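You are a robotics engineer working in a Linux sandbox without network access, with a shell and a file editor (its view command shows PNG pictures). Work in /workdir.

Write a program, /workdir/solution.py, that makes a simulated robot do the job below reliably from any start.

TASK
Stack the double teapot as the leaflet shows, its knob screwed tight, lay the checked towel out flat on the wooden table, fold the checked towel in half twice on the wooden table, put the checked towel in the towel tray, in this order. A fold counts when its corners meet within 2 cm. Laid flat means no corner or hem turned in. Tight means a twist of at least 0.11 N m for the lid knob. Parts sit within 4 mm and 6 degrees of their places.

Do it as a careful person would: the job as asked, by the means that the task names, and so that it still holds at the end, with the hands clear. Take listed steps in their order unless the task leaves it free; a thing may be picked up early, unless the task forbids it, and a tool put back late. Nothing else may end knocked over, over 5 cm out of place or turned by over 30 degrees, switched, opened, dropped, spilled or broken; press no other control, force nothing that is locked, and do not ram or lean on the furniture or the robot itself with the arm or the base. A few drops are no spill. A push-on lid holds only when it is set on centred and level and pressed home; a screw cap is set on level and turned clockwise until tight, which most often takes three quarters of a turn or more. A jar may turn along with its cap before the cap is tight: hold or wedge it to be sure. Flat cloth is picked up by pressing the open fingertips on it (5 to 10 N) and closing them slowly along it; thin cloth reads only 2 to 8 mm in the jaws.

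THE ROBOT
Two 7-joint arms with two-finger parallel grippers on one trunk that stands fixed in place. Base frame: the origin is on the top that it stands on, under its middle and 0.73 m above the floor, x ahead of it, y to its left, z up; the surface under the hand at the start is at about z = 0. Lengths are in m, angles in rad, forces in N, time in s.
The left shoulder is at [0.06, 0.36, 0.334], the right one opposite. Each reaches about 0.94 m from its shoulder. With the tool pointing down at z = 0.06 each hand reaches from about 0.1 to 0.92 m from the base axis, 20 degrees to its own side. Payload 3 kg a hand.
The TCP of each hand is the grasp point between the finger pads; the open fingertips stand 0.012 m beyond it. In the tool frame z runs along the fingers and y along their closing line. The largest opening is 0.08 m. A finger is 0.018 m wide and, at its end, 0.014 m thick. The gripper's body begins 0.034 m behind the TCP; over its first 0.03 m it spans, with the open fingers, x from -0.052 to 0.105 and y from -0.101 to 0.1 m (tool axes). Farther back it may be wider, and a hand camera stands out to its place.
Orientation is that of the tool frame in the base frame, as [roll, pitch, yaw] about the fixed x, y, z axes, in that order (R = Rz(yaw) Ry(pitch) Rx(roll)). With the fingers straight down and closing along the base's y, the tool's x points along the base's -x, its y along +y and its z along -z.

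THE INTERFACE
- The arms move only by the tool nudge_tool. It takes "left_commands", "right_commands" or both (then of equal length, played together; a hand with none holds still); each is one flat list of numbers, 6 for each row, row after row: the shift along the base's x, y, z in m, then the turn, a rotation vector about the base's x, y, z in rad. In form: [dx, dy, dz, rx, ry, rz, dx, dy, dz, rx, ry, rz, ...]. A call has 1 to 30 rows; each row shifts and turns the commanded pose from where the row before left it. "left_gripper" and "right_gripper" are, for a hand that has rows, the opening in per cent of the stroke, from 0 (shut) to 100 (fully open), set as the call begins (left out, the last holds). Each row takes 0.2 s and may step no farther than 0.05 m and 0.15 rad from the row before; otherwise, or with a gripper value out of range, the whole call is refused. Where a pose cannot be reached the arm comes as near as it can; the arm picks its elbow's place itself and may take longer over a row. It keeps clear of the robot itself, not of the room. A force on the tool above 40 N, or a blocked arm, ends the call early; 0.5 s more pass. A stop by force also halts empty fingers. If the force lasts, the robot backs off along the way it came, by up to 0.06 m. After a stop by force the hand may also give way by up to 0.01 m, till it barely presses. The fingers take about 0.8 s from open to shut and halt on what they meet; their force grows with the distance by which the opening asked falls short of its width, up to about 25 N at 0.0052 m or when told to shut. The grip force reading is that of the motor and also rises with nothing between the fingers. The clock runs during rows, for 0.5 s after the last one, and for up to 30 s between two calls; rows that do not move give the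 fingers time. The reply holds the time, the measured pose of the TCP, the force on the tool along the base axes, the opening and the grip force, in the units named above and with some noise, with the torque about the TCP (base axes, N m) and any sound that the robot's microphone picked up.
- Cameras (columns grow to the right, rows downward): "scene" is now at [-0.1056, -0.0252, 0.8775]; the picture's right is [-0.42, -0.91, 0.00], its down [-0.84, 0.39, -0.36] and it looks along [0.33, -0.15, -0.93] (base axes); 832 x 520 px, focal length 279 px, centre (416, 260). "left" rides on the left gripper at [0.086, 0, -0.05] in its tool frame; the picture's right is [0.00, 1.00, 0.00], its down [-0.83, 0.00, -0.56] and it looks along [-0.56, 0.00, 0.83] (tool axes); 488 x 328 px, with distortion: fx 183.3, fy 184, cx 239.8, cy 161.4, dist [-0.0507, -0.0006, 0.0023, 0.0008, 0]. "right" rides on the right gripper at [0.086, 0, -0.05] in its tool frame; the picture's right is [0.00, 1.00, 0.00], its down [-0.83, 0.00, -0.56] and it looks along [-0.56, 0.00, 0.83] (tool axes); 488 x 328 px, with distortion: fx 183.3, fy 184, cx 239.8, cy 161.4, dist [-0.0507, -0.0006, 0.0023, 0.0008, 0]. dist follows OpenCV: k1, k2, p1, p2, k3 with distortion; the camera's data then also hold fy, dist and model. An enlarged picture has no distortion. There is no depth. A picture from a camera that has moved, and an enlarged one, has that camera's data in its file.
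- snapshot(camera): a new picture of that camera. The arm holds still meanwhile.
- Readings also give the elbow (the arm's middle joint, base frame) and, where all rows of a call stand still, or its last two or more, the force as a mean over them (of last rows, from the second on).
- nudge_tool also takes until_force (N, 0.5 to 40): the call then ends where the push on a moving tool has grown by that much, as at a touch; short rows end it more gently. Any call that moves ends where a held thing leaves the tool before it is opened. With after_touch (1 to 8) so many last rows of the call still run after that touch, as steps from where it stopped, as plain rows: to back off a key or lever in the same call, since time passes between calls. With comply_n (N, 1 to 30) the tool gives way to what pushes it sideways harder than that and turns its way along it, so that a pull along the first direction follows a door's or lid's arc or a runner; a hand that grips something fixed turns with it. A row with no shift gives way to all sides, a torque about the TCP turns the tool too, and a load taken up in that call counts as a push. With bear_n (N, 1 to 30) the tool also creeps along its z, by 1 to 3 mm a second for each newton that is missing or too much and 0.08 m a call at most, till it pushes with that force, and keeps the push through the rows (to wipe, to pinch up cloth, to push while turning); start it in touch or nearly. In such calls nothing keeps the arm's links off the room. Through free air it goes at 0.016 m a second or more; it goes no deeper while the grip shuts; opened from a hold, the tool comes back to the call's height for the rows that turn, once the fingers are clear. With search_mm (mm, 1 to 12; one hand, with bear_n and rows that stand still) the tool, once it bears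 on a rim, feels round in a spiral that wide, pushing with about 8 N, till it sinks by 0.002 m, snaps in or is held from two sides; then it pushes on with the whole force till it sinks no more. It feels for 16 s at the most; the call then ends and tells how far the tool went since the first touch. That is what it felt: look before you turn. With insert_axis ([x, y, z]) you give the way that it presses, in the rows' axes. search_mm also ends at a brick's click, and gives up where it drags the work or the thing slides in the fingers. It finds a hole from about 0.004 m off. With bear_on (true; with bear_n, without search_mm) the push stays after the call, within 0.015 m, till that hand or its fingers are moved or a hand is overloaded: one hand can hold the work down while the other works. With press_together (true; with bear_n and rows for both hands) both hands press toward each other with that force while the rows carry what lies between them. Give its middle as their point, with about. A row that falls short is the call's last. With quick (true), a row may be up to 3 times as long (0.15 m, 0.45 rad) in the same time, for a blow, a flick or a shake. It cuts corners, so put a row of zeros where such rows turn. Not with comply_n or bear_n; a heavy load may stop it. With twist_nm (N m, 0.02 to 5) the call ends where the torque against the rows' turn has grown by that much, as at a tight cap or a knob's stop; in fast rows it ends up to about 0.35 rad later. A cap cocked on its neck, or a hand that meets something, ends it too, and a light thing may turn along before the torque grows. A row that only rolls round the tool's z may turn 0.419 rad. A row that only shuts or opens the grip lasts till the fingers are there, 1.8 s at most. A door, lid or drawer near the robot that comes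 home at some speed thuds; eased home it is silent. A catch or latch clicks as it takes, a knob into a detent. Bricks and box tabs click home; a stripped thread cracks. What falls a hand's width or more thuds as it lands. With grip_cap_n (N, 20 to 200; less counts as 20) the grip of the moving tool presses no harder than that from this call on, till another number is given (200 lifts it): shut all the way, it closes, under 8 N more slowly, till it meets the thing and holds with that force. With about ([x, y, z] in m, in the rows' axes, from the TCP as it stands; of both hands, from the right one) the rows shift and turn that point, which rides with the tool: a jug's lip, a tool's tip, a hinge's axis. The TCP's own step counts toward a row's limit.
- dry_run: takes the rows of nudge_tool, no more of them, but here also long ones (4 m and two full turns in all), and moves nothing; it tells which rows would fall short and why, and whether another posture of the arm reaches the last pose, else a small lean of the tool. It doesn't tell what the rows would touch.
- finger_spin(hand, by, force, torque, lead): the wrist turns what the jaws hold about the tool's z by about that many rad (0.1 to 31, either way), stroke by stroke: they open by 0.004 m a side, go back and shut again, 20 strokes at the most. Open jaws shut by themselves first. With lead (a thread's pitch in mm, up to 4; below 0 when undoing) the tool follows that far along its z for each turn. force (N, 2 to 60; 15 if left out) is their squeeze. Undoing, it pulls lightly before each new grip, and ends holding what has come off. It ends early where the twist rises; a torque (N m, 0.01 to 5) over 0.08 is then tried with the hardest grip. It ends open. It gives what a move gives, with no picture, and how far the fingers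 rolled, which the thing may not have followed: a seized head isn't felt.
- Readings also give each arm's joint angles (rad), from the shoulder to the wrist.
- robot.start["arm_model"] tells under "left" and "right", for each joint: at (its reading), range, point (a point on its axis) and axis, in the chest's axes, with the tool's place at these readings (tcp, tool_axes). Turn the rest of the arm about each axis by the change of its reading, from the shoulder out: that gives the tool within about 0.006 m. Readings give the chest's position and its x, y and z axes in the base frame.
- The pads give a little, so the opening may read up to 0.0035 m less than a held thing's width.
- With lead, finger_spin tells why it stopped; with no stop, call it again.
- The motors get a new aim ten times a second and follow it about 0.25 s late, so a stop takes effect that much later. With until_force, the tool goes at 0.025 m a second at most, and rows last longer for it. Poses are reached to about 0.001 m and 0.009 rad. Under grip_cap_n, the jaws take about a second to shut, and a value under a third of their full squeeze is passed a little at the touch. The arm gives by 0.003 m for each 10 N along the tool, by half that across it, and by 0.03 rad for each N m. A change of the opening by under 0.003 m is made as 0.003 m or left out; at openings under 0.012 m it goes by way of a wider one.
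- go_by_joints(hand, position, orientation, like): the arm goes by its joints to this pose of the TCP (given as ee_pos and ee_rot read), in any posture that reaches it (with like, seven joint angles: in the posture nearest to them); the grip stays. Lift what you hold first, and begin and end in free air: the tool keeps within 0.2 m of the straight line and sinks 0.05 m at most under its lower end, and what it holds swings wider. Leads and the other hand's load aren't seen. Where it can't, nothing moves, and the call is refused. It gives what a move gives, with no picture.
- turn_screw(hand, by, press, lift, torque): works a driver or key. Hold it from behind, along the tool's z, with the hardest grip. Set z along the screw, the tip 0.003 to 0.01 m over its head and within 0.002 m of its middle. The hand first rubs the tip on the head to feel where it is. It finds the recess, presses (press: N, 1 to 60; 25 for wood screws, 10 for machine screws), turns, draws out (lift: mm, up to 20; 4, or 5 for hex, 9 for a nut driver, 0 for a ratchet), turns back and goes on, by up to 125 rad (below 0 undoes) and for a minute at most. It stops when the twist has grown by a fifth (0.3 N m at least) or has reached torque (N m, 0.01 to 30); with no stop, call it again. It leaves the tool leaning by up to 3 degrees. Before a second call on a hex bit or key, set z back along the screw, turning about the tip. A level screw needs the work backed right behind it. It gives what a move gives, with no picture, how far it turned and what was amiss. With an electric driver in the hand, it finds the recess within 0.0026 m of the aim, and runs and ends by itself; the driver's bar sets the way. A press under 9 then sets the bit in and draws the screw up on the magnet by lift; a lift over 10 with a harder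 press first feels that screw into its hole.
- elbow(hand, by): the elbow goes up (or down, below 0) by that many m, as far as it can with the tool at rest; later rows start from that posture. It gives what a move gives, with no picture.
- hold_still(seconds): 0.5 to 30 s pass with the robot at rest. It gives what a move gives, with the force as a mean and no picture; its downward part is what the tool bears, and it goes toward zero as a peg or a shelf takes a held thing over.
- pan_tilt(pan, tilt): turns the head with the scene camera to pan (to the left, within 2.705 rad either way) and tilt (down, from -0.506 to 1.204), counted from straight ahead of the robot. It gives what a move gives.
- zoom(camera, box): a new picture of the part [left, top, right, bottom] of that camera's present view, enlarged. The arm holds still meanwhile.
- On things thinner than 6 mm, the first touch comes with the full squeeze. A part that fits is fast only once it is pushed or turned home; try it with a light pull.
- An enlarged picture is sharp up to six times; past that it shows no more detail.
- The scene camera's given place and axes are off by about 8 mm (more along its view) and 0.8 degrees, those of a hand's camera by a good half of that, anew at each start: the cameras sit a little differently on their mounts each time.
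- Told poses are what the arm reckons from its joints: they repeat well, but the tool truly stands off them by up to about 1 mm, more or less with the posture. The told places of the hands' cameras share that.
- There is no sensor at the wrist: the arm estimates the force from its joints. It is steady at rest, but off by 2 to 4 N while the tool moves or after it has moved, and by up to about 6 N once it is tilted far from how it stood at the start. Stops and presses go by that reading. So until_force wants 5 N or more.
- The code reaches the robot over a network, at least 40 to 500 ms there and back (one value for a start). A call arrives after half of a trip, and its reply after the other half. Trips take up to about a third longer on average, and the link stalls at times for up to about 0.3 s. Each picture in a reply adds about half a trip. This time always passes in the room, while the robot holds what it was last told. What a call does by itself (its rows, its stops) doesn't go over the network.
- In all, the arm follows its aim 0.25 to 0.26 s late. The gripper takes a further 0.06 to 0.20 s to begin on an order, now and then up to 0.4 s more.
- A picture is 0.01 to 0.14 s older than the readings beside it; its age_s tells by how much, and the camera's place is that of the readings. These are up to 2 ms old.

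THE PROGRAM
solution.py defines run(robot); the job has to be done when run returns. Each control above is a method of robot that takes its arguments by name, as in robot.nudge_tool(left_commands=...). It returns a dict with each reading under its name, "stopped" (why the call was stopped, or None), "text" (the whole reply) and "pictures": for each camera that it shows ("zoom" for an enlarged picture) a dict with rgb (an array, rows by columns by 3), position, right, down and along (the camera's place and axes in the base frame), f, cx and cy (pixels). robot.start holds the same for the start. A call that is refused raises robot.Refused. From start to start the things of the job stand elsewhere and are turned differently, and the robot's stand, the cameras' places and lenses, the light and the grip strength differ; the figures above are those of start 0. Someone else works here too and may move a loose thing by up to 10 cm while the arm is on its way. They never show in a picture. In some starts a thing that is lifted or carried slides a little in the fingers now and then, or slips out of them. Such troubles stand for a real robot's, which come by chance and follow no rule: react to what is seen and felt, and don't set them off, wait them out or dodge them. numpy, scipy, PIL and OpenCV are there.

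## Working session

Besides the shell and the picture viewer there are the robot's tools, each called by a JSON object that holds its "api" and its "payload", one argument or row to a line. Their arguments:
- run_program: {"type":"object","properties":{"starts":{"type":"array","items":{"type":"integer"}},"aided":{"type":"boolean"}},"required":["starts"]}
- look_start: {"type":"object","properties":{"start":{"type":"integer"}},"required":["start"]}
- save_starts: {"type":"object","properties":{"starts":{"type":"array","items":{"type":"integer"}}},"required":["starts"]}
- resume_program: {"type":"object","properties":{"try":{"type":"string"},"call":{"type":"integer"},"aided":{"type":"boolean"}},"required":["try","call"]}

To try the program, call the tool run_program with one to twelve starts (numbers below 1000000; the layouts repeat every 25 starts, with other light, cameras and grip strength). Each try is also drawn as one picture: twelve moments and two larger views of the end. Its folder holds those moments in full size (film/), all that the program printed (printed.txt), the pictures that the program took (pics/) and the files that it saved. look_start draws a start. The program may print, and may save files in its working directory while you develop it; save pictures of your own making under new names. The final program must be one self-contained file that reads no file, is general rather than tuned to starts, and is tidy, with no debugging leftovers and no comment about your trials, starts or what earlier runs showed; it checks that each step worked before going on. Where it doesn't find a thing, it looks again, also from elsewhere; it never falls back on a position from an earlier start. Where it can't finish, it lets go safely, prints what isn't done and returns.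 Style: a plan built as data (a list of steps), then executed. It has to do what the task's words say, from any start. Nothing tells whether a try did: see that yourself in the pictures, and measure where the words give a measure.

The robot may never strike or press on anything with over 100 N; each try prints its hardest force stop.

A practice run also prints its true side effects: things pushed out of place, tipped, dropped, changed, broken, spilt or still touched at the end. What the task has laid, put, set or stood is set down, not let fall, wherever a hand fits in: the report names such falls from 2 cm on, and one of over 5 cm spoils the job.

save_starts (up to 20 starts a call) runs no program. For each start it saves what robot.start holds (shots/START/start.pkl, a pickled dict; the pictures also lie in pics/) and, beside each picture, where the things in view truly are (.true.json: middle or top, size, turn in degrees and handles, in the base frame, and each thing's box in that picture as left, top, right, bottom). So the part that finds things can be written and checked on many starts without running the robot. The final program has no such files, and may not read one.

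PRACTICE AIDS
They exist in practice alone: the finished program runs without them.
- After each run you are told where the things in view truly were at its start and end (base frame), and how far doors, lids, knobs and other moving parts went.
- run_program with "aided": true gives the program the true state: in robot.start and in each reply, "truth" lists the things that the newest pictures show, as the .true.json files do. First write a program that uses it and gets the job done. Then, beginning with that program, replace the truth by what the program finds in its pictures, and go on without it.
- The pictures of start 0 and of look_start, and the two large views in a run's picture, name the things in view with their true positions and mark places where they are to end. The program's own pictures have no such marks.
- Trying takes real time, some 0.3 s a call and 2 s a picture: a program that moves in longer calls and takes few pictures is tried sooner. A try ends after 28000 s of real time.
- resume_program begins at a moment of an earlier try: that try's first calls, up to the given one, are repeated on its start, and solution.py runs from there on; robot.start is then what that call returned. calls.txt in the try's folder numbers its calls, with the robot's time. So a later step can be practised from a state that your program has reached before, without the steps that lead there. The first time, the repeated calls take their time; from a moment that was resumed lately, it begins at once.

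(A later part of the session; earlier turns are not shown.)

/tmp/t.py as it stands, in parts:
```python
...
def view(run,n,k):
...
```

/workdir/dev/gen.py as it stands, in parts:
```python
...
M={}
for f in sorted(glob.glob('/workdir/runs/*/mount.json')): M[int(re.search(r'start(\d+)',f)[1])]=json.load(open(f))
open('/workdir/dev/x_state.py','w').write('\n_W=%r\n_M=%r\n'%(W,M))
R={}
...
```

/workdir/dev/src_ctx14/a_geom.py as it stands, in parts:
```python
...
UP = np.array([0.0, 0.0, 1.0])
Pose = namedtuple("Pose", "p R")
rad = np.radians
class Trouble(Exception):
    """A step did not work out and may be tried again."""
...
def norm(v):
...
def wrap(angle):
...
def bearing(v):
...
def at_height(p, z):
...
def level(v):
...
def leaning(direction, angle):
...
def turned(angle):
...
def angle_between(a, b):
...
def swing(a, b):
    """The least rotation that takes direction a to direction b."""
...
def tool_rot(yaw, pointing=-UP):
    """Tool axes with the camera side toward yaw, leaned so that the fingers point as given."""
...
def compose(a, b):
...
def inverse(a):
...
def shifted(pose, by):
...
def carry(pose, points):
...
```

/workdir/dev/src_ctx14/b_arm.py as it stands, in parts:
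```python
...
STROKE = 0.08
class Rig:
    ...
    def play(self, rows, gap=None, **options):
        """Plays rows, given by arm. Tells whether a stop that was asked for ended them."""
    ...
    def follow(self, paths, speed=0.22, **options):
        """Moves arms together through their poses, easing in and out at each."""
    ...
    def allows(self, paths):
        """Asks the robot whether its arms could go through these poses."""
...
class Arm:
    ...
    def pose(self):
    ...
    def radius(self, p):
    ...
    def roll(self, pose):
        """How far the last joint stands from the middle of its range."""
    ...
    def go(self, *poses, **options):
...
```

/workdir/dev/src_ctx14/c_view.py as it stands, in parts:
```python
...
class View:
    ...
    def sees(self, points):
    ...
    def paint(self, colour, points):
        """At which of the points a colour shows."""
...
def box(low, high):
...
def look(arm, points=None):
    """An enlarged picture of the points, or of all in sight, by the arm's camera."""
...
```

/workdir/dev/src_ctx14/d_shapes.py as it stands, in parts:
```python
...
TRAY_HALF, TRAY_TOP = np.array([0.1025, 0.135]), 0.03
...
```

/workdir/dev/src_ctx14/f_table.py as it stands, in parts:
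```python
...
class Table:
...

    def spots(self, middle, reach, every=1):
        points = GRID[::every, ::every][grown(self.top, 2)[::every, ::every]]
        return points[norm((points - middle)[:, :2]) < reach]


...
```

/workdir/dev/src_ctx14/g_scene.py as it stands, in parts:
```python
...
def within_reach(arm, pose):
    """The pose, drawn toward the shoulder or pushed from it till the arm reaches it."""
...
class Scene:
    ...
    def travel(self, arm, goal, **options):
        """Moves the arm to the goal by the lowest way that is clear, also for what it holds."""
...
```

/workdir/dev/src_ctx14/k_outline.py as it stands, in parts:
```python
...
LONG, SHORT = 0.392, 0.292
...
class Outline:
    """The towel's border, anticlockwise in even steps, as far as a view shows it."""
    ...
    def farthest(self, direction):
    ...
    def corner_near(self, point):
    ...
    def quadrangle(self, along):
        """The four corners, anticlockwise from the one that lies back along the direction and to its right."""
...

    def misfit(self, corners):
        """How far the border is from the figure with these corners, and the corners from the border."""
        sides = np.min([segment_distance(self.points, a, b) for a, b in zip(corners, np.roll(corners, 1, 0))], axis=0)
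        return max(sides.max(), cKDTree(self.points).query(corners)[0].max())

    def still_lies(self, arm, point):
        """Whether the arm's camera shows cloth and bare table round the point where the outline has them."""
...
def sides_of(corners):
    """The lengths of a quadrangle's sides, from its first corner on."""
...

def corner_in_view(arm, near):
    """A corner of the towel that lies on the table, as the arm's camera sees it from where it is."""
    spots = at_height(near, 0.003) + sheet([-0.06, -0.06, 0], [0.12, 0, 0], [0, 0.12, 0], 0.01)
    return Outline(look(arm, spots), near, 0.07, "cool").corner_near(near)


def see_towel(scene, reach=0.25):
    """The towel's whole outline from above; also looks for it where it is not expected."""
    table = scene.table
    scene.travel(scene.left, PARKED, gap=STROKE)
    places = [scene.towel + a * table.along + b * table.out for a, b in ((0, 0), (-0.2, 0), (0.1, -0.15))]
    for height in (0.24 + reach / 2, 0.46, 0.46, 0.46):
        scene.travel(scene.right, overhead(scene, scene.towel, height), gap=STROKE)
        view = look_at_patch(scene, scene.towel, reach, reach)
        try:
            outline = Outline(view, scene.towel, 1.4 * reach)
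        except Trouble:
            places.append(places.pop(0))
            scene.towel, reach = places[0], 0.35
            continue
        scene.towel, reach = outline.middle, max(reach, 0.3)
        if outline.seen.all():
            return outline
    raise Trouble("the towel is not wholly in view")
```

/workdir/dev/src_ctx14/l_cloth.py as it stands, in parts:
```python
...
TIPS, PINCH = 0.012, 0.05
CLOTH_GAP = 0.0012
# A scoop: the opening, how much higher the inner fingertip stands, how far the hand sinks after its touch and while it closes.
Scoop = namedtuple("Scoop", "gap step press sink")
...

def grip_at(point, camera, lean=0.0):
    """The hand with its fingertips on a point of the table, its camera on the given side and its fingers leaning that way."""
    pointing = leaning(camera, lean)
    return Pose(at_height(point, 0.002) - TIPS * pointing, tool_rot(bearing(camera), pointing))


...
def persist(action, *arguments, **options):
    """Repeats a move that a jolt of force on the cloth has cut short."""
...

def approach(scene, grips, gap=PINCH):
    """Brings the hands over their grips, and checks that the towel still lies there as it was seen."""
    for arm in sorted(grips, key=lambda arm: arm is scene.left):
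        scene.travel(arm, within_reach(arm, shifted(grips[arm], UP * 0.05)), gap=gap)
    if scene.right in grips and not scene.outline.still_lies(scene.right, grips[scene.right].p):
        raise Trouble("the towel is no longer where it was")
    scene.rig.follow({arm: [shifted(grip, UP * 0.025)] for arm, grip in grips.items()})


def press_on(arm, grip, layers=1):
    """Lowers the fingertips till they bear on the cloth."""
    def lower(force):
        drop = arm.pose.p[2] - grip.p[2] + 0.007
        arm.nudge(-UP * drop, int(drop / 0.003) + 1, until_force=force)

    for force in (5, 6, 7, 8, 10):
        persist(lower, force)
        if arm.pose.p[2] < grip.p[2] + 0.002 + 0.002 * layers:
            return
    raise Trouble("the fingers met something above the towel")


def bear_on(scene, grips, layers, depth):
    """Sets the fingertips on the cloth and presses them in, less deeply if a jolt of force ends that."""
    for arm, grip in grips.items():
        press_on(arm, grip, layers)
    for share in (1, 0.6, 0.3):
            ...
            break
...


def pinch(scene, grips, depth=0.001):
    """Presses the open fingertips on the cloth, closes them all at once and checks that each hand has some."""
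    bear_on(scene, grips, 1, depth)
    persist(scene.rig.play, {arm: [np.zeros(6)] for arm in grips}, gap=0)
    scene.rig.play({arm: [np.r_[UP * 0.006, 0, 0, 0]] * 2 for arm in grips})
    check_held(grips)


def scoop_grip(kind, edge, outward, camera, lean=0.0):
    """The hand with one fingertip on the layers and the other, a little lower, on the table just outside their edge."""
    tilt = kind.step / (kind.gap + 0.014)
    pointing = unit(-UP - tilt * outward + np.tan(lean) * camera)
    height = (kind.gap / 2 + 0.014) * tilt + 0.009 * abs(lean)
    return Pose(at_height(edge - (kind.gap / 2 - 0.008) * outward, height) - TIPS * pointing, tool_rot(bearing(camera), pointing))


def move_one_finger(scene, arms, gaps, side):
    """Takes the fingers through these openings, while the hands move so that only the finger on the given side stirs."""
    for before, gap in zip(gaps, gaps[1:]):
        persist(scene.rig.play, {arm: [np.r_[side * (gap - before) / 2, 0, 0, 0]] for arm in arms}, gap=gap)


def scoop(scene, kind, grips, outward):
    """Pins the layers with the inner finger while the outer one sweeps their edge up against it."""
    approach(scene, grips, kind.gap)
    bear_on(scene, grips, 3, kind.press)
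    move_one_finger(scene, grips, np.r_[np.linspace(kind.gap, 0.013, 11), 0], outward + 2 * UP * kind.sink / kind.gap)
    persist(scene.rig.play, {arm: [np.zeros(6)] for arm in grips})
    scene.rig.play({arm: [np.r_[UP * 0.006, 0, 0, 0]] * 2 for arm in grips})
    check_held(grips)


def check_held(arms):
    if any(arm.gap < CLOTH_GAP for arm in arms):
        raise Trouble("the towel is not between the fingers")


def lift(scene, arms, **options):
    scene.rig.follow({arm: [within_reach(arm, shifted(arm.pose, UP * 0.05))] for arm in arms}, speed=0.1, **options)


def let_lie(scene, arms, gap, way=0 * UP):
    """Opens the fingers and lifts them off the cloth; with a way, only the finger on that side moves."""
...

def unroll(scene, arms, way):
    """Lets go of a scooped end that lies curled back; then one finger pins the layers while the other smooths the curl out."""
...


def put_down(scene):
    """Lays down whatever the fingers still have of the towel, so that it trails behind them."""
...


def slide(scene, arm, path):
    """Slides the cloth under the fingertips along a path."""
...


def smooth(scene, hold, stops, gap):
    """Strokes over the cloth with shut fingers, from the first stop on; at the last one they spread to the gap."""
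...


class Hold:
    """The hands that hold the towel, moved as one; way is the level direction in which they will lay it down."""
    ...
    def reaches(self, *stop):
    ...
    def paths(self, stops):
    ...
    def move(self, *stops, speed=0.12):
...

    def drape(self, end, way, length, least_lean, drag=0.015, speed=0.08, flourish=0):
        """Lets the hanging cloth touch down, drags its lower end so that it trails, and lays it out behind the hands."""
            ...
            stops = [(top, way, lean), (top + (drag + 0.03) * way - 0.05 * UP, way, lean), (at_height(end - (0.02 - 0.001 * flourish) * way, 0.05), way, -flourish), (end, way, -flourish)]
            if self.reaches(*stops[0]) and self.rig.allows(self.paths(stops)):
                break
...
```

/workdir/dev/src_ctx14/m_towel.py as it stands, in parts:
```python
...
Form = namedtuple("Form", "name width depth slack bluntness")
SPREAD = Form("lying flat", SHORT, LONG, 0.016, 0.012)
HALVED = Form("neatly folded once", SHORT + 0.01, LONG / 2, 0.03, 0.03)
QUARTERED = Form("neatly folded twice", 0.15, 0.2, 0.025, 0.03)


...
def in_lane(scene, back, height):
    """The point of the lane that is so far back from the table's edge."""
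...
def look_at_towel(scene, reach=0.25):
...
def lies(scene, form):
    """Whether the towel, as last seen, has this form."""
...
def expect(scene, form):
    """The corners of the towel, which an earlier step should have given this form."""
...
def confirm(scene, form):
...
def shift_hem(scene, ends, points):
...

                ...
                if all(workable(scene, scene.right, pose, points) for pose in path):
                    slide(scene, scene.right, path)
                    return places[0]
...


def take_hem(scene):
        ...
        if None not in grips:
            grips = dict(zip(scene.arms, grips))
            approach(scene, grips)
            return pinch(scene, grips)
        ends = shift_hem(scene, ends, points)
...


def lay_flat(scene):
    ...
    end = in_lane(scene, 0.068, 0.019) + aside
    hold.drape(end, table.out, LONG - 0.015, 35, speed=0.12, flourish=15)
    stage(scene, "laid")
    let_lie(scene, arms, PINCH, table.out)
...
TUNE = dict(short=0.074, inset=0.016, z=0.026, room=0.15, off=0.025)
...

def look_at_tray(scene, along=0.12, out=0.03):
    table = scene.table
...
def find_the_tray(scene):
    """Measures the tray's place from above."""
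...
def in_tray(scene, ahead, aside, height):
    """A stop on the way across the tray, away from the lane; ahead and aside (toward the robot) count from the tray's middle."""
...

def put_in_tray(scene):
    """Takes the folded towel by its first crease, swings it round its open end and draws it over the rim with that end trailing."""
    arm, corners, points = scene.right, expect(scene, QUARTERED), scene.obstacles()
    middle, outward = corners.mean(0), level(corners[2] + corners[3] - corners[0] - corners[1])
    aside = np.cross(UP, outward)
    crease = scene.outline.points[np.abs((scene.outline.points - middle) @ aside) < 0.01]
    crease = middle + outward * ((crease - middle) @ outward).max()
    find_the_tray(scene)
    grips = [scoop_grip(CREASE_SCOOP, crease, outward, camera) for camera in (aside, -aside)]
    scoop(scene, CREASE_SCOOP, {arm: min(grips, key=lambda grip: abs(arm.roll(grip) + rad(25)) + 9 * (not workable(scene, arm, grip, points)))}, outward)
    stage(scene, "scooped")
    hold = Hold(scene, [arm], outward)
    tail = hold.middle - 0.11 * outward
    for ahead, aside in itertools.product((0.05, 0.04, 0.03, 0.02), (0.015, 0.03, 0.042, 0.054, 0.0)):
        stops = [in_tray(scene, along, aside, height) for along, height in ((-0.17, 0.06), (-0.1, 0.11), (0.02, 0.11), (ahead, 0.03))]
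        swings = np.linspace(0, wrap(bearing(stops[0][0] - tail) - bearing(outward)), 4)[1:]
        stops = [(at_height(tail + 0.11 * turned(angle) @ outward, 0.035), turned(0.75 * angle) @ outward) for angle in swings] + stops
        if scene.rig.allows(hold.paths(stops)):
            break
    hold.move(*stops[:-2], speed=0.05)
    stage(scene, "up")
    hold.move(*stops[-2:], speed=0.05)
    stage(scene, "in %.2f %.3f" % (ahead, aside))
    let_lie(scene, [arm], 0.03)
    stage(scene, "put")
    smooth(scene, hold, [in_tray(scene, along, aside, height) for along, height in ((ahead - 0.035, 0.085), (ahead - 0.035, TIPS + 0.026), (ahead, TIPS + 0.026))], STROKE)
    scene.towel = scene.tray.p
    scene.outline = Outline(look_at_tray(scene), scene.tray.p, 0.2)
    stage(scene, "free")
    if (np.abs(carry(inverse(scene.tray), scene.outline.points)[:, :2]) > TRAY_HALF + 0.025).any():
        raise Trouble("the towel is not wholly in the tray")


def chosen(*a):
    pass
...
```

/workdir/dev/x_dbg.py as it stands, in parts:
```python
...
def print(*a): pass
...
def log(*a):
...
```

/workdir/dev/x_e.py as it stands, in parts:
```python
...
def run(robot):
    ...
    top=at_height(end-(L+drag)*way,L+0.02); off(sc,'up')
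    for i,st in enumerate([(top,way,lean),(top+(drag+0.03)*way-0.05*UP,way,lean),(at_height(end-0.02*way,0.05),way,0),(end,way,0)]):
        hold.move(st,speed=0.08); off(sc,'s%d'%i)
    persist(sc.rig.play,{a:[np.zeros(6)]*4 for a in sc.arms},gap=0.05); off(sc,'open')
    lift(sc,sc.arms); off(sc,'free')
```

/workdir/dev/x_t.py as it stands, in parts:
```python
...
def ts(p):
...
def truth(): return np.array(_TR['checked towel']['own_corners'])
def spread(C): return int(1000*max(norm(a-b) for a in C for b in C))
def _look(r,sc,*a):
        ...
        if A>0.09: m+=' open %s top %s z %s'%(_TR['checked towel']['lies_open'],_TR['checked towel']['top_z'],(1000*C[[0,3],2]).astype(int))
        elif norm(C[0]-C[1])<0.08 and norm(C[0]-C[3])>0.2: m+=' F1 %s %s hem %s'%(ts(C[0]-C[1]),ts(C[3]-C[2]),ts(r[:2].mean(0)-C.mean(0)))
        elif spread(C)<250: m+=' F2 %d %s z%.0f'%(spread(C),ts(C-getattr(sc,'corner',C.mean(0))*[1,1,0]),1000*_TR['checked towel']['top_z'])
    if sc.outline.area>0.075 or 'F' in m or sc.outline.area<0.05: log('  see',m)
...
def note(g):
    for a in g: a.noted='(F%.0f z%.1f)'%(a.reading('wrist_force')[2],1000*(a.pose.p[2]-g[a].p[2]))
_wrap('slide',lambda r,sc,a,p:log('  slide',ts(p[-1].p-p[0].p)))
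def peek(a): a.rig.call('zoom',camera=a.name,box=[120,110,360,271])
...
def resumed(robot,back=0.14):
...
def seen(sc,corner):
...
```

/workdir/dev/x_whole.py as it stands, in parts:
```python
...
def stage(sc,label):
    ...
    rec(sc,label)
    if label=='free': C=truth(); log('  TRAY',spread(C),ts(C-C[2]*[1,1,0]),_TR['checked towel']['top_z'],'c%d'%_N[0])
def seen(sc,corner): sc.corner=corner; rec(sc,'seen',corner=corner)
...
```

```bash
cd /workdir && cat runs/125_start5/log.txt | cut -c1-200; G=0.8 python dev/mont.py pics/m0.png 4 0.8 $(ls runs/125_start5/pics/*zoom.png | tail -7)
```

```text
93 from 120:5:38
93 up [-12,12,1] [-30,-1,2] c1-tcp [-7,-60,18] z170 0.171
97 s0 [-1,12,-1] [-12,6,1] c1-tcp [-22,-57,14] z166 0.166
100 s1 [-21,14,0] [-14,4,0] c1-tcp [29,-60,1] z116 0.116
103 s2 [-13,13,2] [-13,6,0] c1-tcp [112,-78,1] z50 0.051
105 s3 [-9,13,1] [-8,7,0] c1-tcp [124,-79,1] z24 0.026
108 open [-9,13,2] [-8,7,0] c1-tcp [124,-79,1] z25 0.016
110 free [-9,13,2] [-8,7,0] c1-tcp [124,-78,1] z74 0.016
```

View /workdir/pics/m0.png

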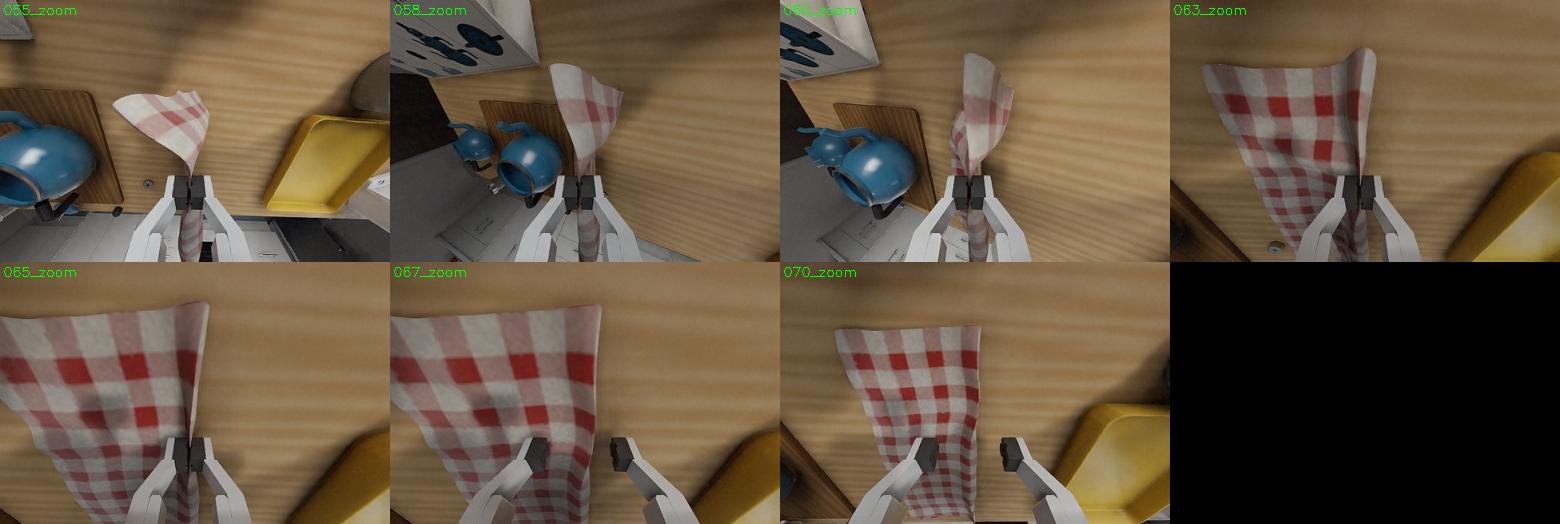

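```bash
cd /workdir && python - <<'E'
s=open('dev/x_e.py').read()
s=s.replace("(at_height(end-0.02*way,0.05),way,0),(end,way,0)]","(at_height(end-0.03*way,0.045),way,20),(at_height(end-0.02*way,0.018),way,20),(at_height(end,0.018),way,20)]")
s=s.replace("persist(sc.rig.play,{a:[np.zeros(6)]*4 for a in sc.arms},gap=0.05)","persist(sc.rig.play,{a:[np.r_[UP*0.002,0,0,0]]*4 for a in sc.arms},gap=0.04)")
open('dev/x_e.py','w').write(s)
E
./mx dev/x_d.py
```

```text
(no output)
```

{"api": "resume_program", "payload": {
  "try": "120_start5",
  "call": 38,
  "aided": true
}}

```text
start 5: the program ran to its end; ended at 112 s after 15 calls; force stops 0; side effects: none; picture: runs/126_start5/film.png
truly, at the start (base frame, m): enamel kettle middle [0.559, -0.315, 0.06], turned 45.0 degrees; enamel teapot middle [0.733, -0.476, 0.045], turned 49.0 degrees; tea strainer middle [0.85, -0.352, 0.032], turned -153.0 degrees; teapot lid middle [0.762, -0.23, 0.026], turned 89.0 degrees; knob collar middle [0.516, -0.124, 0.004], turned 52.0 degrees; lid knob middle [0.677, -0.117, 0.01], turned -78.0 degrees; checked towel middle [0.387, -0.03, 0.01], its own corners [[0.573, -0.005, 0.001], [0.36, 0.169, 0.001], [0.385, -0.038, 0.012], [0.399, -0.235, 0.002]], 60% lying open; wooden table top [0.265, -0.251, 0.0], turned 135.0 degrees; towel tray top [0.156, 0.129, 0.004], turned 133.0 degrees; teapot leaflet middle [0.49, -0.661, 0.133], turned 138.0 degrees; drying board middle [0.622, -0.339, 0.005], turned 135.0 degrees
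truly, at the end (base frame, m): enamel kettle middle [0.559, -0.315, 0.06], turned 45.0 degrees; enamel teapot middle [0.733, -0.476, 0.045], turned 49.0 degrees; tea strainer middle [0.85, -0.352, 0.032], turned -153.0 degrees; teapot lid middle [0.762, -0.23, 0.026], turned 89.0 degrees; knob collar middle [0.516, -0.124, 0.004], turned 52.0 degrees; lid knob middle [0.677, -0.117, 0.01], turned -78.0 degrees; checked towel middle [0.367, -0.114, 0.002], its own corners [[0.559, -0.014, 0.001], [0.28, -0.292, 0.001], [0.275, -0.302, 0.001], [0.553, -0.026, 0.002]], 54% lying open; wooden table top [0.265, -0.251, 0.0], turned 135.0 degrees; towel tray top [0.156, 0.129, 0.004], turned 133.0 degrees; towel tray middle [0.156, 0.129, 0.015], turned 133.0 degrees; drying board middle [0.622, -0.339, 0.005], turned 135.0 degrees
```

```bash
cd /workdir && cat runs/126_start5/log.txt | cut -c1-200
```

```text
93 from 120:5:38
93 up [-12,12,1] [-30,-1,2] c1-tcp [-7,-60,18] z170 0.171
97 s0 [0,13,-1] [-9,6,0] c1-tcp [-20,-59,14] z166 0.166
100 s1 [-22,13,0] [-17,4,0] c1-tcp [27,-58,1] z116 0.116
102 s2 [-11,13,1] [-24,8,0] c1-tcp [111,-75,1] z44 0.045
104 s3 [-7,13,0] [-17,8,0] c1-tcp [119,-77,1] z18 0.018
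106 s4 [-4,13,-1] [-4,11,0] c1-tcp [134,-77,1] z18 0.019
109 open [-4,13,-1] [-4,11,0] c1-tcp [134,-76,1] z26 0.015
111 free [-4,13,-1] [-4,11,0] c1-tcp [134,-77,1] z76 0.015
```

```bash
cd /workdir; python - <<'E'
p='src/l_cloth.py'; s=open(p).read()
a=s.index('# A scoop:'); b=s.index('def grip_at')
s=s[:a]+'OVERHANG, EDGE_GAP, EDGE_LEAN = 0.034, 0.056, 33\n\n\n'+s[b:]
a=s.index('def approach'); b=s.index('def press_on')
s=s[:a]+'''def approach(scene, grips, gap=PINCH):
    """Brings the hands over their grips, and checks that the towel still lies there as it was seen."""
    for arm in sorted(grips, key=lambda arm: arm is scene.left):
        scene.travel(arm, within_reach(arm, shifted(grips[arm], UP * 0.05)), gap=gap)
    if not scene.outline.still_lies(scene.right, grips[scene.right].p):
        raise Trouble("the towel is no longer where it was")
    scene.rig.follow({arm: [shifted(grip, UP * 0.025)] for arm, grip in grips.items()})


'''+s[b:]
a=s.index('def bear_on'); b=s.index('def check_held')
s=s[:a]+'''def pinch(scene, grips, depth=0.001):
    """Presses the open fingertips on the cloth, closes them all at once and checks that each hand has some."""
    approach(scene, grips)
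    for arm, grip in grips.items():
        press_on(arm, grip)
    for share in (1, 0.6, 0.3):
        with contextlib.suppress(Trouble):
            scene.rig.play({arm: [np.r_[-UP * depth * share, 0, 0, 0]] for arm in grips})
            break
    note(grips)
    persist(scene.rig.play, {arm: [np.zeros(6)] for arm in grips}, gap=0)
    scene.rig.play({arm: [np.r_[UP * 0.006, 0, 0, 0]] * 2 for arm in grips})
    check_held(grips)


def towing(tips, way, lean):
    """The hand with its fingertips at a point, its camera to the right of the way and its fingers trailing by some degrees."""
    pointing = leaning(-way, rad(lean))
    return Pose(tips - TIPS * pointing, tool_rot(bearing(way) - np.pi / 2, pointing))


def tow(arm, *stops, speed=0.08):
    arm.go(*(towing(*stop) for stop in stops), speed=speed)
    check_held([arm])


def take_overhang(scene, side, layers):
    """Takes a side that juts out over the table's edge by its faces: one finger waits above while the other comes from below."""
    table, arm = scene.table, scene.right
    tips = at_height(table.at_edge(side.mean(0), 0.003), 0.002 + 0.002 * layers)
    shut = towing(tips, table.out, EDGE_LEAN)
    below = shut.R[:, 1] * np.sign(shut.R[:, 1] @ table.out)
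    grip = shifted(shut, below * EDGE_GAP / 2)
    approach(scene, {arm: grip}, EDGE_GAP)
    arm.go(grip, speed=0.06)
    stage(scene, "at edge %d" % layers)
    gaps = np.r_[np.linspace(EDGE_GAP, 0.013, 6), 0, 0]
    for before, gap in zip(gaps, gaps[1:]):
        persist(arm.nudge, below * (gap - before) / 2, gap=gap)
    check_held([arm])
    stage(scene, "held %d" % layers)
    return tips


def let_fall_forward(scene, way):
    """Opens the right hand's front finger, so that the held end lies down, and lifts the hand."""
    persist(scene.right.nudge, 0.024 * way + 0.004 * UP, 3, rest=1, gap=PINCH)
    lift(scene, [scene.right])


'''+s[b:]
a=s.index('def unroll'); b=s.index('def put_down')
s=s[:a]+s[b:]
a=s.index('def slide'); b=s.index('def smooth')
s=s[:a]+'''def slide(scene, path, gap=PINCH, layers=2):
    """Slides the cloth along a path under the right hand's fingertips."""
    arm = scene.right
    approach(scene, {arm: path[0]}, gap)
    press_on(arm, path[0], layers)
    height = arm.pose.p[2] - 0.0005
    for goal in path[1:]:
        persist(arm.go, Pose(at_height(goal.p, height), goal.R), speed=0.05)
    lift(scene, [arm])


'''+s[b:]
a=s.index('    def drape(')
s=s[:a]+'''    def drape(self, *choices, speed=0.08):
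        """Lays the hanging cloth out along the first list of stops that the arms can follow, and gives that list."""
        for stops in choices:
            if all(self.reaches(*stop) for stop in stops[:1]) and self.rig.allows(self.paths(stops)):
                self.move(stops[0])
                self.move(*stops[1:3], speed=speed)
                self.move(*stops[3:], speed=0.04)
                return stops
        raise Trouble("the arms have no room to lay the towel out")


def touch_down(end, way, length, drag, lean):
    """Two stops from which hanging cloth touches down and is dragged so that its lower end trails."""
    top = at_height(end - (length + drag) * way, length + 0.02)
    return [(top, way, lean), (top + (drag + 0.03) * way - 0.05 * UP, way, lean)]
'''
s=s.replace("if all(self.reaches(*stop) for stop in stops[:1]) and","if self.reaches(*stops[0]) and")
open(p,'w').write(s)

p='src/m_towel.py'; s=open(p).read()
s=s.replace('HALVED = Form("neatly folded once", SHORT + 0.01, LONG / 2, 0.03, 0.03)','HALVED = Form("neatly folded once", SHORT / 2, LONG + 0.008, 0.02, 0.03)')
s=s.replace('QUARTERED = Form("neatly folded twice", 0.15, 0.2, 0.025, 0.03)','QUARTERED = Form("neatly folded twice", 0.15, 0.2, 0.025, 0.03)\nTURNED = QUARTERED._replace(width=QUARTERED.depth, depth=QUARTERED.width)')
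s=s.replace("slide(scene, scene.right, path)","slide(scene, path)")
s=s.replace('''            grips = dict(zip(scene.arms, grips))
            approach(scene, grips)
            return pinch(scene, grips)''','''            return pinch(scene, dict(zip(scene.arms, grips)))''')
s=s.replace('''    hold.drape(end, table.out, LONG - 0.015, 35, speed=0.12, flourish=15)
''','''    last = [(at_height(end - 0.005 * table.out, 0.05), table.out, -15), (end, table.out, -15)]
    hold.drape(*(touch_down(end, table.out, LONG - 0.015, drag, lean) + last for drag in (0.015, 0, -0.015) for lean in (35, 45, 55, 65)), speed=0.12)
''')
a=s.index('TUNE = '); b=s.index('def look_at_tray')
s=s[:a]+'''TUNE = dict(land=0.006, high=0.2)


def fold_once(scene):
    """Lifts the flat towel at two points of its long middle line and lays it down doubled, its crease toward the tray."""
    table, arms, corners = scene.table, scene.arms, expect(scene, SPREAD)
    near, far = corners[:2].mean(0), corners[2:].mean(0)
    axis = level(far - near)
    nears = [grip_at(scene.outline.halfway(near + inset * axis, axis), -axis, rad(10)) for inset in np.arange(0.06, 0.135, 0.01)]
    pinch(scene, {scene.left: grip_at(far - 0.014 * axis, axis),
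                  scene.right: next((grip for grip in nears if scene.right.radius(grip.p) > 0.295), nears[-1])}, 0.0015)
    hold = Hold(scene, arms, np.cross(UP, axis))
    hold.move((at_height(hold.middle + 0.02 * table.out, 0.17), hold.way), speed=0.1)
    stage(scene, "doubled")

    def stops(angle, lean):
        way = turned(rad(angle)) @ -table.along
        end = in_lane(scene, 0.02 + (far - hold.middle) @ axis, 0.018) + (0.05 + 0.001 * angle) * way
        return touch_down(end, way, SHORT / 2, 0.04, lean) + [(end - back * way + up * UP, way, 20) for back, up in ((0.03, 0.027), (0.02, 0), (0, 0))]

    hold.drape(*(stops(angle, lean) for angle in (0, 10, 20, 30) for lean in (20, 30, 40)))
    persist(scene.rig.play, {arm: [np.r_[UP * 0.002, 0, 0, 0]] * 4 for arm in arms}, gap=0.04)
    lift(scene, arms)
    scene.towel = in_lane(scene, 0.21, 0)
    confirm(scene, HALVED)


def jut_out(scene, form, layers):
    """Turns and slides the folded towel till it has this form with its far side just over the table's edge; gives its corners."""
    table = scene.table
    for _ in range(4):
        corners = scene.outline.quadrangle(table.along)
        if (sides_of(corners)[0] < sides_of(corners)[1]) != (form.width < form.depth):
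            corners = np.roll(corners, -1, 0)
        far, outward = corners[2:].mean(0), level(corners[2] + corners[3] - corners[0] - corners[1])
        if abs(far @ table.out - table.edge - OVERHANG) < 0.005 and angle_between(outward, table.out) < rad(3):
            return corners
        goal = Pose(table.at_edge(in_lane(scene, 0, 0), OVERHANG + 0.002), swing(outward, table.out))
        press = grip_at(far - min(0.11, form.depth / 2) * outward, np.cross(outward, UP) if form.width < form.depth else outward)
        slide(scene, [press, compose(goal, shifted(press, -far))], STROKE, layers)
        scene.towel = goal.p - form.depth / 2 * table.out
        confirm(scene, form)
    raise Trouble("the towel does not lie at the table's edge")


def fold_twice(scene):
    """Takes the doubled towel's far end by its faces, draws the rest after it and lays it over on the near end."""
    table, arm, out = scene.table, scene.right, scene.table.out
    expect(scene, HALVED)
    corners = jut_out(scene, HALVED, 2)
    tips = take_overhang(scene, corners[2:], 2)
    beyond = at_height(corners[2] - tips, 0)
    tow(arm, (at_height(tips + 0.007 * out, 0.08), out, 30), (at_height(tips + 0.007 * out, TUNE["high"]), out, 10), (at_height(tips - 0.05 * out, 0.165), out, 0))
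    corner = corner_in_view(arm, corners[1] + 0.115 * out, table.along - out)
    seen(scene, corner)
    end = at_height(corner - beyond + (2 * beyond @ out - TUNE["land"]) * out, 0.014)
    tow(arm, (end + 0.042 * out + 0.046 * UP, out, -6))
    tow(arm, (end + 0.012 * out + 0.016 * UP, out, -6), (end, out, -6), speed=0.04)
    stage(scene, "end")
    let_fall_forward(scene, -out)
    scene.towel = at_height(end + 0.08 * out, 0)
    confirm(scene, QUARTERED)


'''+s[b:]
a=s.index('def put_in_tray'); b=s.index('def chosen')
s=s[:a]+'''def put_in_tray(scene):
    """Takes the folded towel by its first crease, swings it round its hems and draws it over the rim with them trailing."""
    arm, out = scene.right, scene.table.out
    find_the_tray(scene)
    look_at_towel(scene, 0.16)
    expect(scene, TURNED if lies(scene, TURNED) else QUARTERED)
    tips = take_overhang(scene, jut_out(scene, TURNED, 4)[2:], 4)
    tail = tips - 0.1 * out
    for ahead, aside in itertools.product((0.05, 0.04, 0.03, 0.02), (0.0, 0.012, 0.024)):
        stops = [in_tray(scene, along, aside, height) + (lean,)
                 for along, height, lean in ((-0.17, 0.045, 25), (-0.12, 0.07, 20), (-0.02, 0.07, 10), (ahead - 0.02, 0.022, 5), (ahead, 0.018, 0))]
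        swings = np.linspace(0, wrap(bearing(stops[0][0] - tail) - bearing(out)), 4)
        stops = [(at_height(tail + 0.1 * turned(angle) @ out, 0.025), turned(0.8 * angle) @ out, 30) for angle in swings] + stops
        if scene.rig.allows({arm: [towing(*stop) for stop in stops]}):
            break
    tow(arm, *stops[:-4], speed=0.05)
    stage(scene, "swung")
    tow(arm, *stops[-4:-2], speed=0.05)
    stage(scene, "up")
    tow(arm, *stops[-2:], speed=0.04)
    stage(scene, "in")
    let_lie(scene, [arm], 0.04)
    stage(scene, "put")
    scene.towel = scene.tray.p
    scene.outline = Outline(look_at_tray(scene), scene.tray.p, 0.2)
    stage(scene, "free")
    if (np.abs(carry(inverse(scene.tray), scene.outline.points)[:, :2]) > TRAY_HALF + 0.025).any():
        raise Trouble("the towel is not wholly in the tray")


'''+s[b:]
open(p,'w').write(s)

p='src/k_outline.py'; s=open(p).read()
s=s.replace('''    def misfit(self''','''    def halfway(self, point, axis):
        """The middle between the borders to either side of a point on the axis."""
        across = np.cross(axis, UP)
        offsets = (self.points[np.abs((self.points - point) @ axis) < 0.02] - point) @ across
        return point + across * (offsets[offsets > 0].mean() + offsets[offsets < 0].mean()) / 2

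    def misfit(self''')
a=s.index('def corner_in_view'); b=s.index('def see_towel')
s=s[:a]+'''def corner_in_view(arm, near, direction):
    """The corner of the towel that lies on the table toward the direction, as the arm's camera sees it from where it is."""
    outline = Outline(look(arm, at_height(near, 0.003) + box([-0.08, -0.08, 0], [0.08, 0.08, 0])), near, 0.09, "cool")
    return outline.corner_near(outline.points[outline.farthest(direction)])


'''+s[b:]
s=s.replace('''        if outline.seen.all():
''','''        if outline.seen.all():
            table.measure_edge(view, outline.middle)
''')
open(p,'w').write(s)
p='src/f_table.py'; s=open(p).read()
s=s.replace('''    def spots(self''','''    def at_edge(self, point, beyond=0.0):
        return point + (self.edge + beyond - point @ self.out) * self.out

    def measure_edge(self, view, point):
        """Measures the edge more finely to either side of the point, if the view shows it there."""
        steps, found = np.arange(-0.025, 0.025, 0.0005), []
        for side in (-1, 1):
            points = self.at_edge(point) + side * np.arange(0.11, 0.19, 0.005)[:, None, None] * self.along + steps[:, None] * self.out
            wood = view.paint("wood", points)
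            clear = view.sees(points).all(1) & wood[:, :5].all(1) & ~wood[:, -5:].any(1)
            if clear.sum() > 3:
                found.append(np.median(steps[wood[clear].sum(1)]))
        self.edge += np.mean(found or 0)

    def spots(self''')
open(p,'w').write(s)
E
sed -i "/_wrap('scoop'/d; s/_wrap('slide',lambda r,sc,a,p:/_wrap('slide',lambda r,sc,p,*a:/" dev/x_t.py dev/x_w.py dev/x_whole.py
python - <<'E'
s=open('/workdir/dev/x_t.py').read()
s=s.replace("elif norm(C[0]-C[1])<0.08 and norm(C[0]-C[3])>0.2: m+=' F1 %s %s hem %s'%(ts(C[0]-C[1]),ts(C[3]-C[2]),ts(r[:2].mean(0)-C.mean(0)))","elif norm(C[0]-C[3])<0.08 and norm(C[0]-C[1])>0.3: m+=' F1 %s %s e%.0f'%(ts(C[0]-C[3]),ts(C[1]-C[2]),1000*sc.table.edge)")
s=s.replace("ts(C-getattr(sc,'corner',C.mean(0))*[1,1,0])","ts(C-C[2]*[1,1,0])")
open('/workdir/dev/x_t.py','w').write(s)
s=open('/workdir/dev/gen.py').read()
s=s.replace("for f in sorted(glob.glob('/workdir/runs/*/mount.json')): M","for f in sorted(glob.glob('/workdir/runs/*/mount.json')):\n  if int(f.split('/')[3][:3])>=91: M")
open('/workdir/dev/gen.py','w').write(s)
E
cat > dev/x_e.py <<'E'
_stage=stage
def stage(sc,label):
    _stage(sc,label); C=truth(); log(label,spread(C),ts(C-C[2]*[1,1,0]),'c2',ts(C[2]),'tcp',ts(sc.right.pose.p),_TR['checked towel']['top_z'],'c%d'%_N[0])
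def run(robot):
    sc=resumed(robot,0.15); put_in_tray(sc)
E
tail -1 runs/124_start5/calls.txt; echo "124:5:91" >> dev/points.txt; ./mx dev/x_w.py; python -c "
exec(open('dev/x_state.py').read()); print(sorted(_M))"
```

```text
91 173.3 s zoom
[1, 2, 4, 6, 8, 10, 11, 13, 15, 16, 18, 23, 27, 31, 32, 33, 34, 35, 37, 100, 101, 102, 103, 104, 105, 109, 110, 112, 116, 118, 119]
```

```bash
cd /workdir && ls src dev && cat dev/x_e.py && cat dev/x_w.py
```

```text
dev:
at
base.py
crop
data.py
dj
draw.py
f2
f3
gen.py
inst.pkl
last
lib.py
maps.py
mock.py
mont.py
mounts.pkl
mp
ol
points.txt
rect.py
src_ctx14
t1.py
t_cal.py
t_close.py
t_col.py
t_corner.py
t_flat.py
t_glob.py
t_hem.py
t_hue.py
t_lay.py
t_lay2.py
t_leaf.py
t_mount.py
t_prof.py
t_prof2.py
t_side.py
t_table.py
t_tw.py
t_views.py
truth.py
vis.py
x_d.py
x_dbg.py
x_e.py
x_f.py
x_gather.py
x_p.py
x_r.py
x_reach.py
x_s.py
x_screw.py
x_stack.py
x_state.py
x_t.py
x_tq.py
x_tr.py
x_tw.py
x_w.py
x_whole.py
x_z.py

src:
a_geom.py
b_arm.py
c_view.py
d_shapes.py
e_fit.py
f_table.py
g_scene.py
h_survey.py
i_grasp.py
j_teapot.py
k_outline.py
l_cloth.py
m_towel.py
z_plan.py
_stage=stage
def stage(sc,label):
    _stage(sc,label); C=truth(); log(label,spread(C),ts(C-C[2]*[1,1,0]),'c2',ts(C[2]),'tcp',ts(sc.right.pose.p),_TR['checked towel']['top_z'],'c%d'%_N[0])
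def run(robot):
    sc=resumed(robot,0.15); put_in_tray(sc)
import json
_D={}
def rec(sc,label,**k):
    if 'checked towel' not in _TR: return
    T=sc.table; B=np.array([T.along,T.out,UP]).T; f=lambda p:np.round(1000*np.asarray(p)@B,1).tolist()
    _D.setdefault(label,[]).append(dict(C=f(truth()),top=_TR['checked towel']['top_z'],l=f(sc.left.pose.p),r=f(sc.right.pose.p),g=[sc.left.gap,sc.right.gap],c=_N[0],t=sc.rig.state['t'],**{a:f(b) for a,b in k.items()})); json.dump(_D,open('data.json','w'))
def stage(sc,label):
    if label in('laid','let'): return
    sc.right.rig.call('zoom',camera='right',box=[100,110,424,328]); rec(sc,label)
def seen(sc,corner): sc.corner=corner; rec(sc,'seen',corner=corner)
_wrap('look_at_towel',lambda r,sc,*a:rec(sc,'look',quad=r))
def towel_only(robot,*more):
    sc=fake_scene(robot,min(_M,key=lambda n:9*(n%25!=which(robot))+n) if which(robot) in _M else None)
    carry_out(sc,[Step('lay',lay_flat,(),2),Step('fold once',fold_once,(),1),Step('fold again',fold_twice,(),1)]+[Step(f.__name__,f,(),1) for f in more])
    return sc
```

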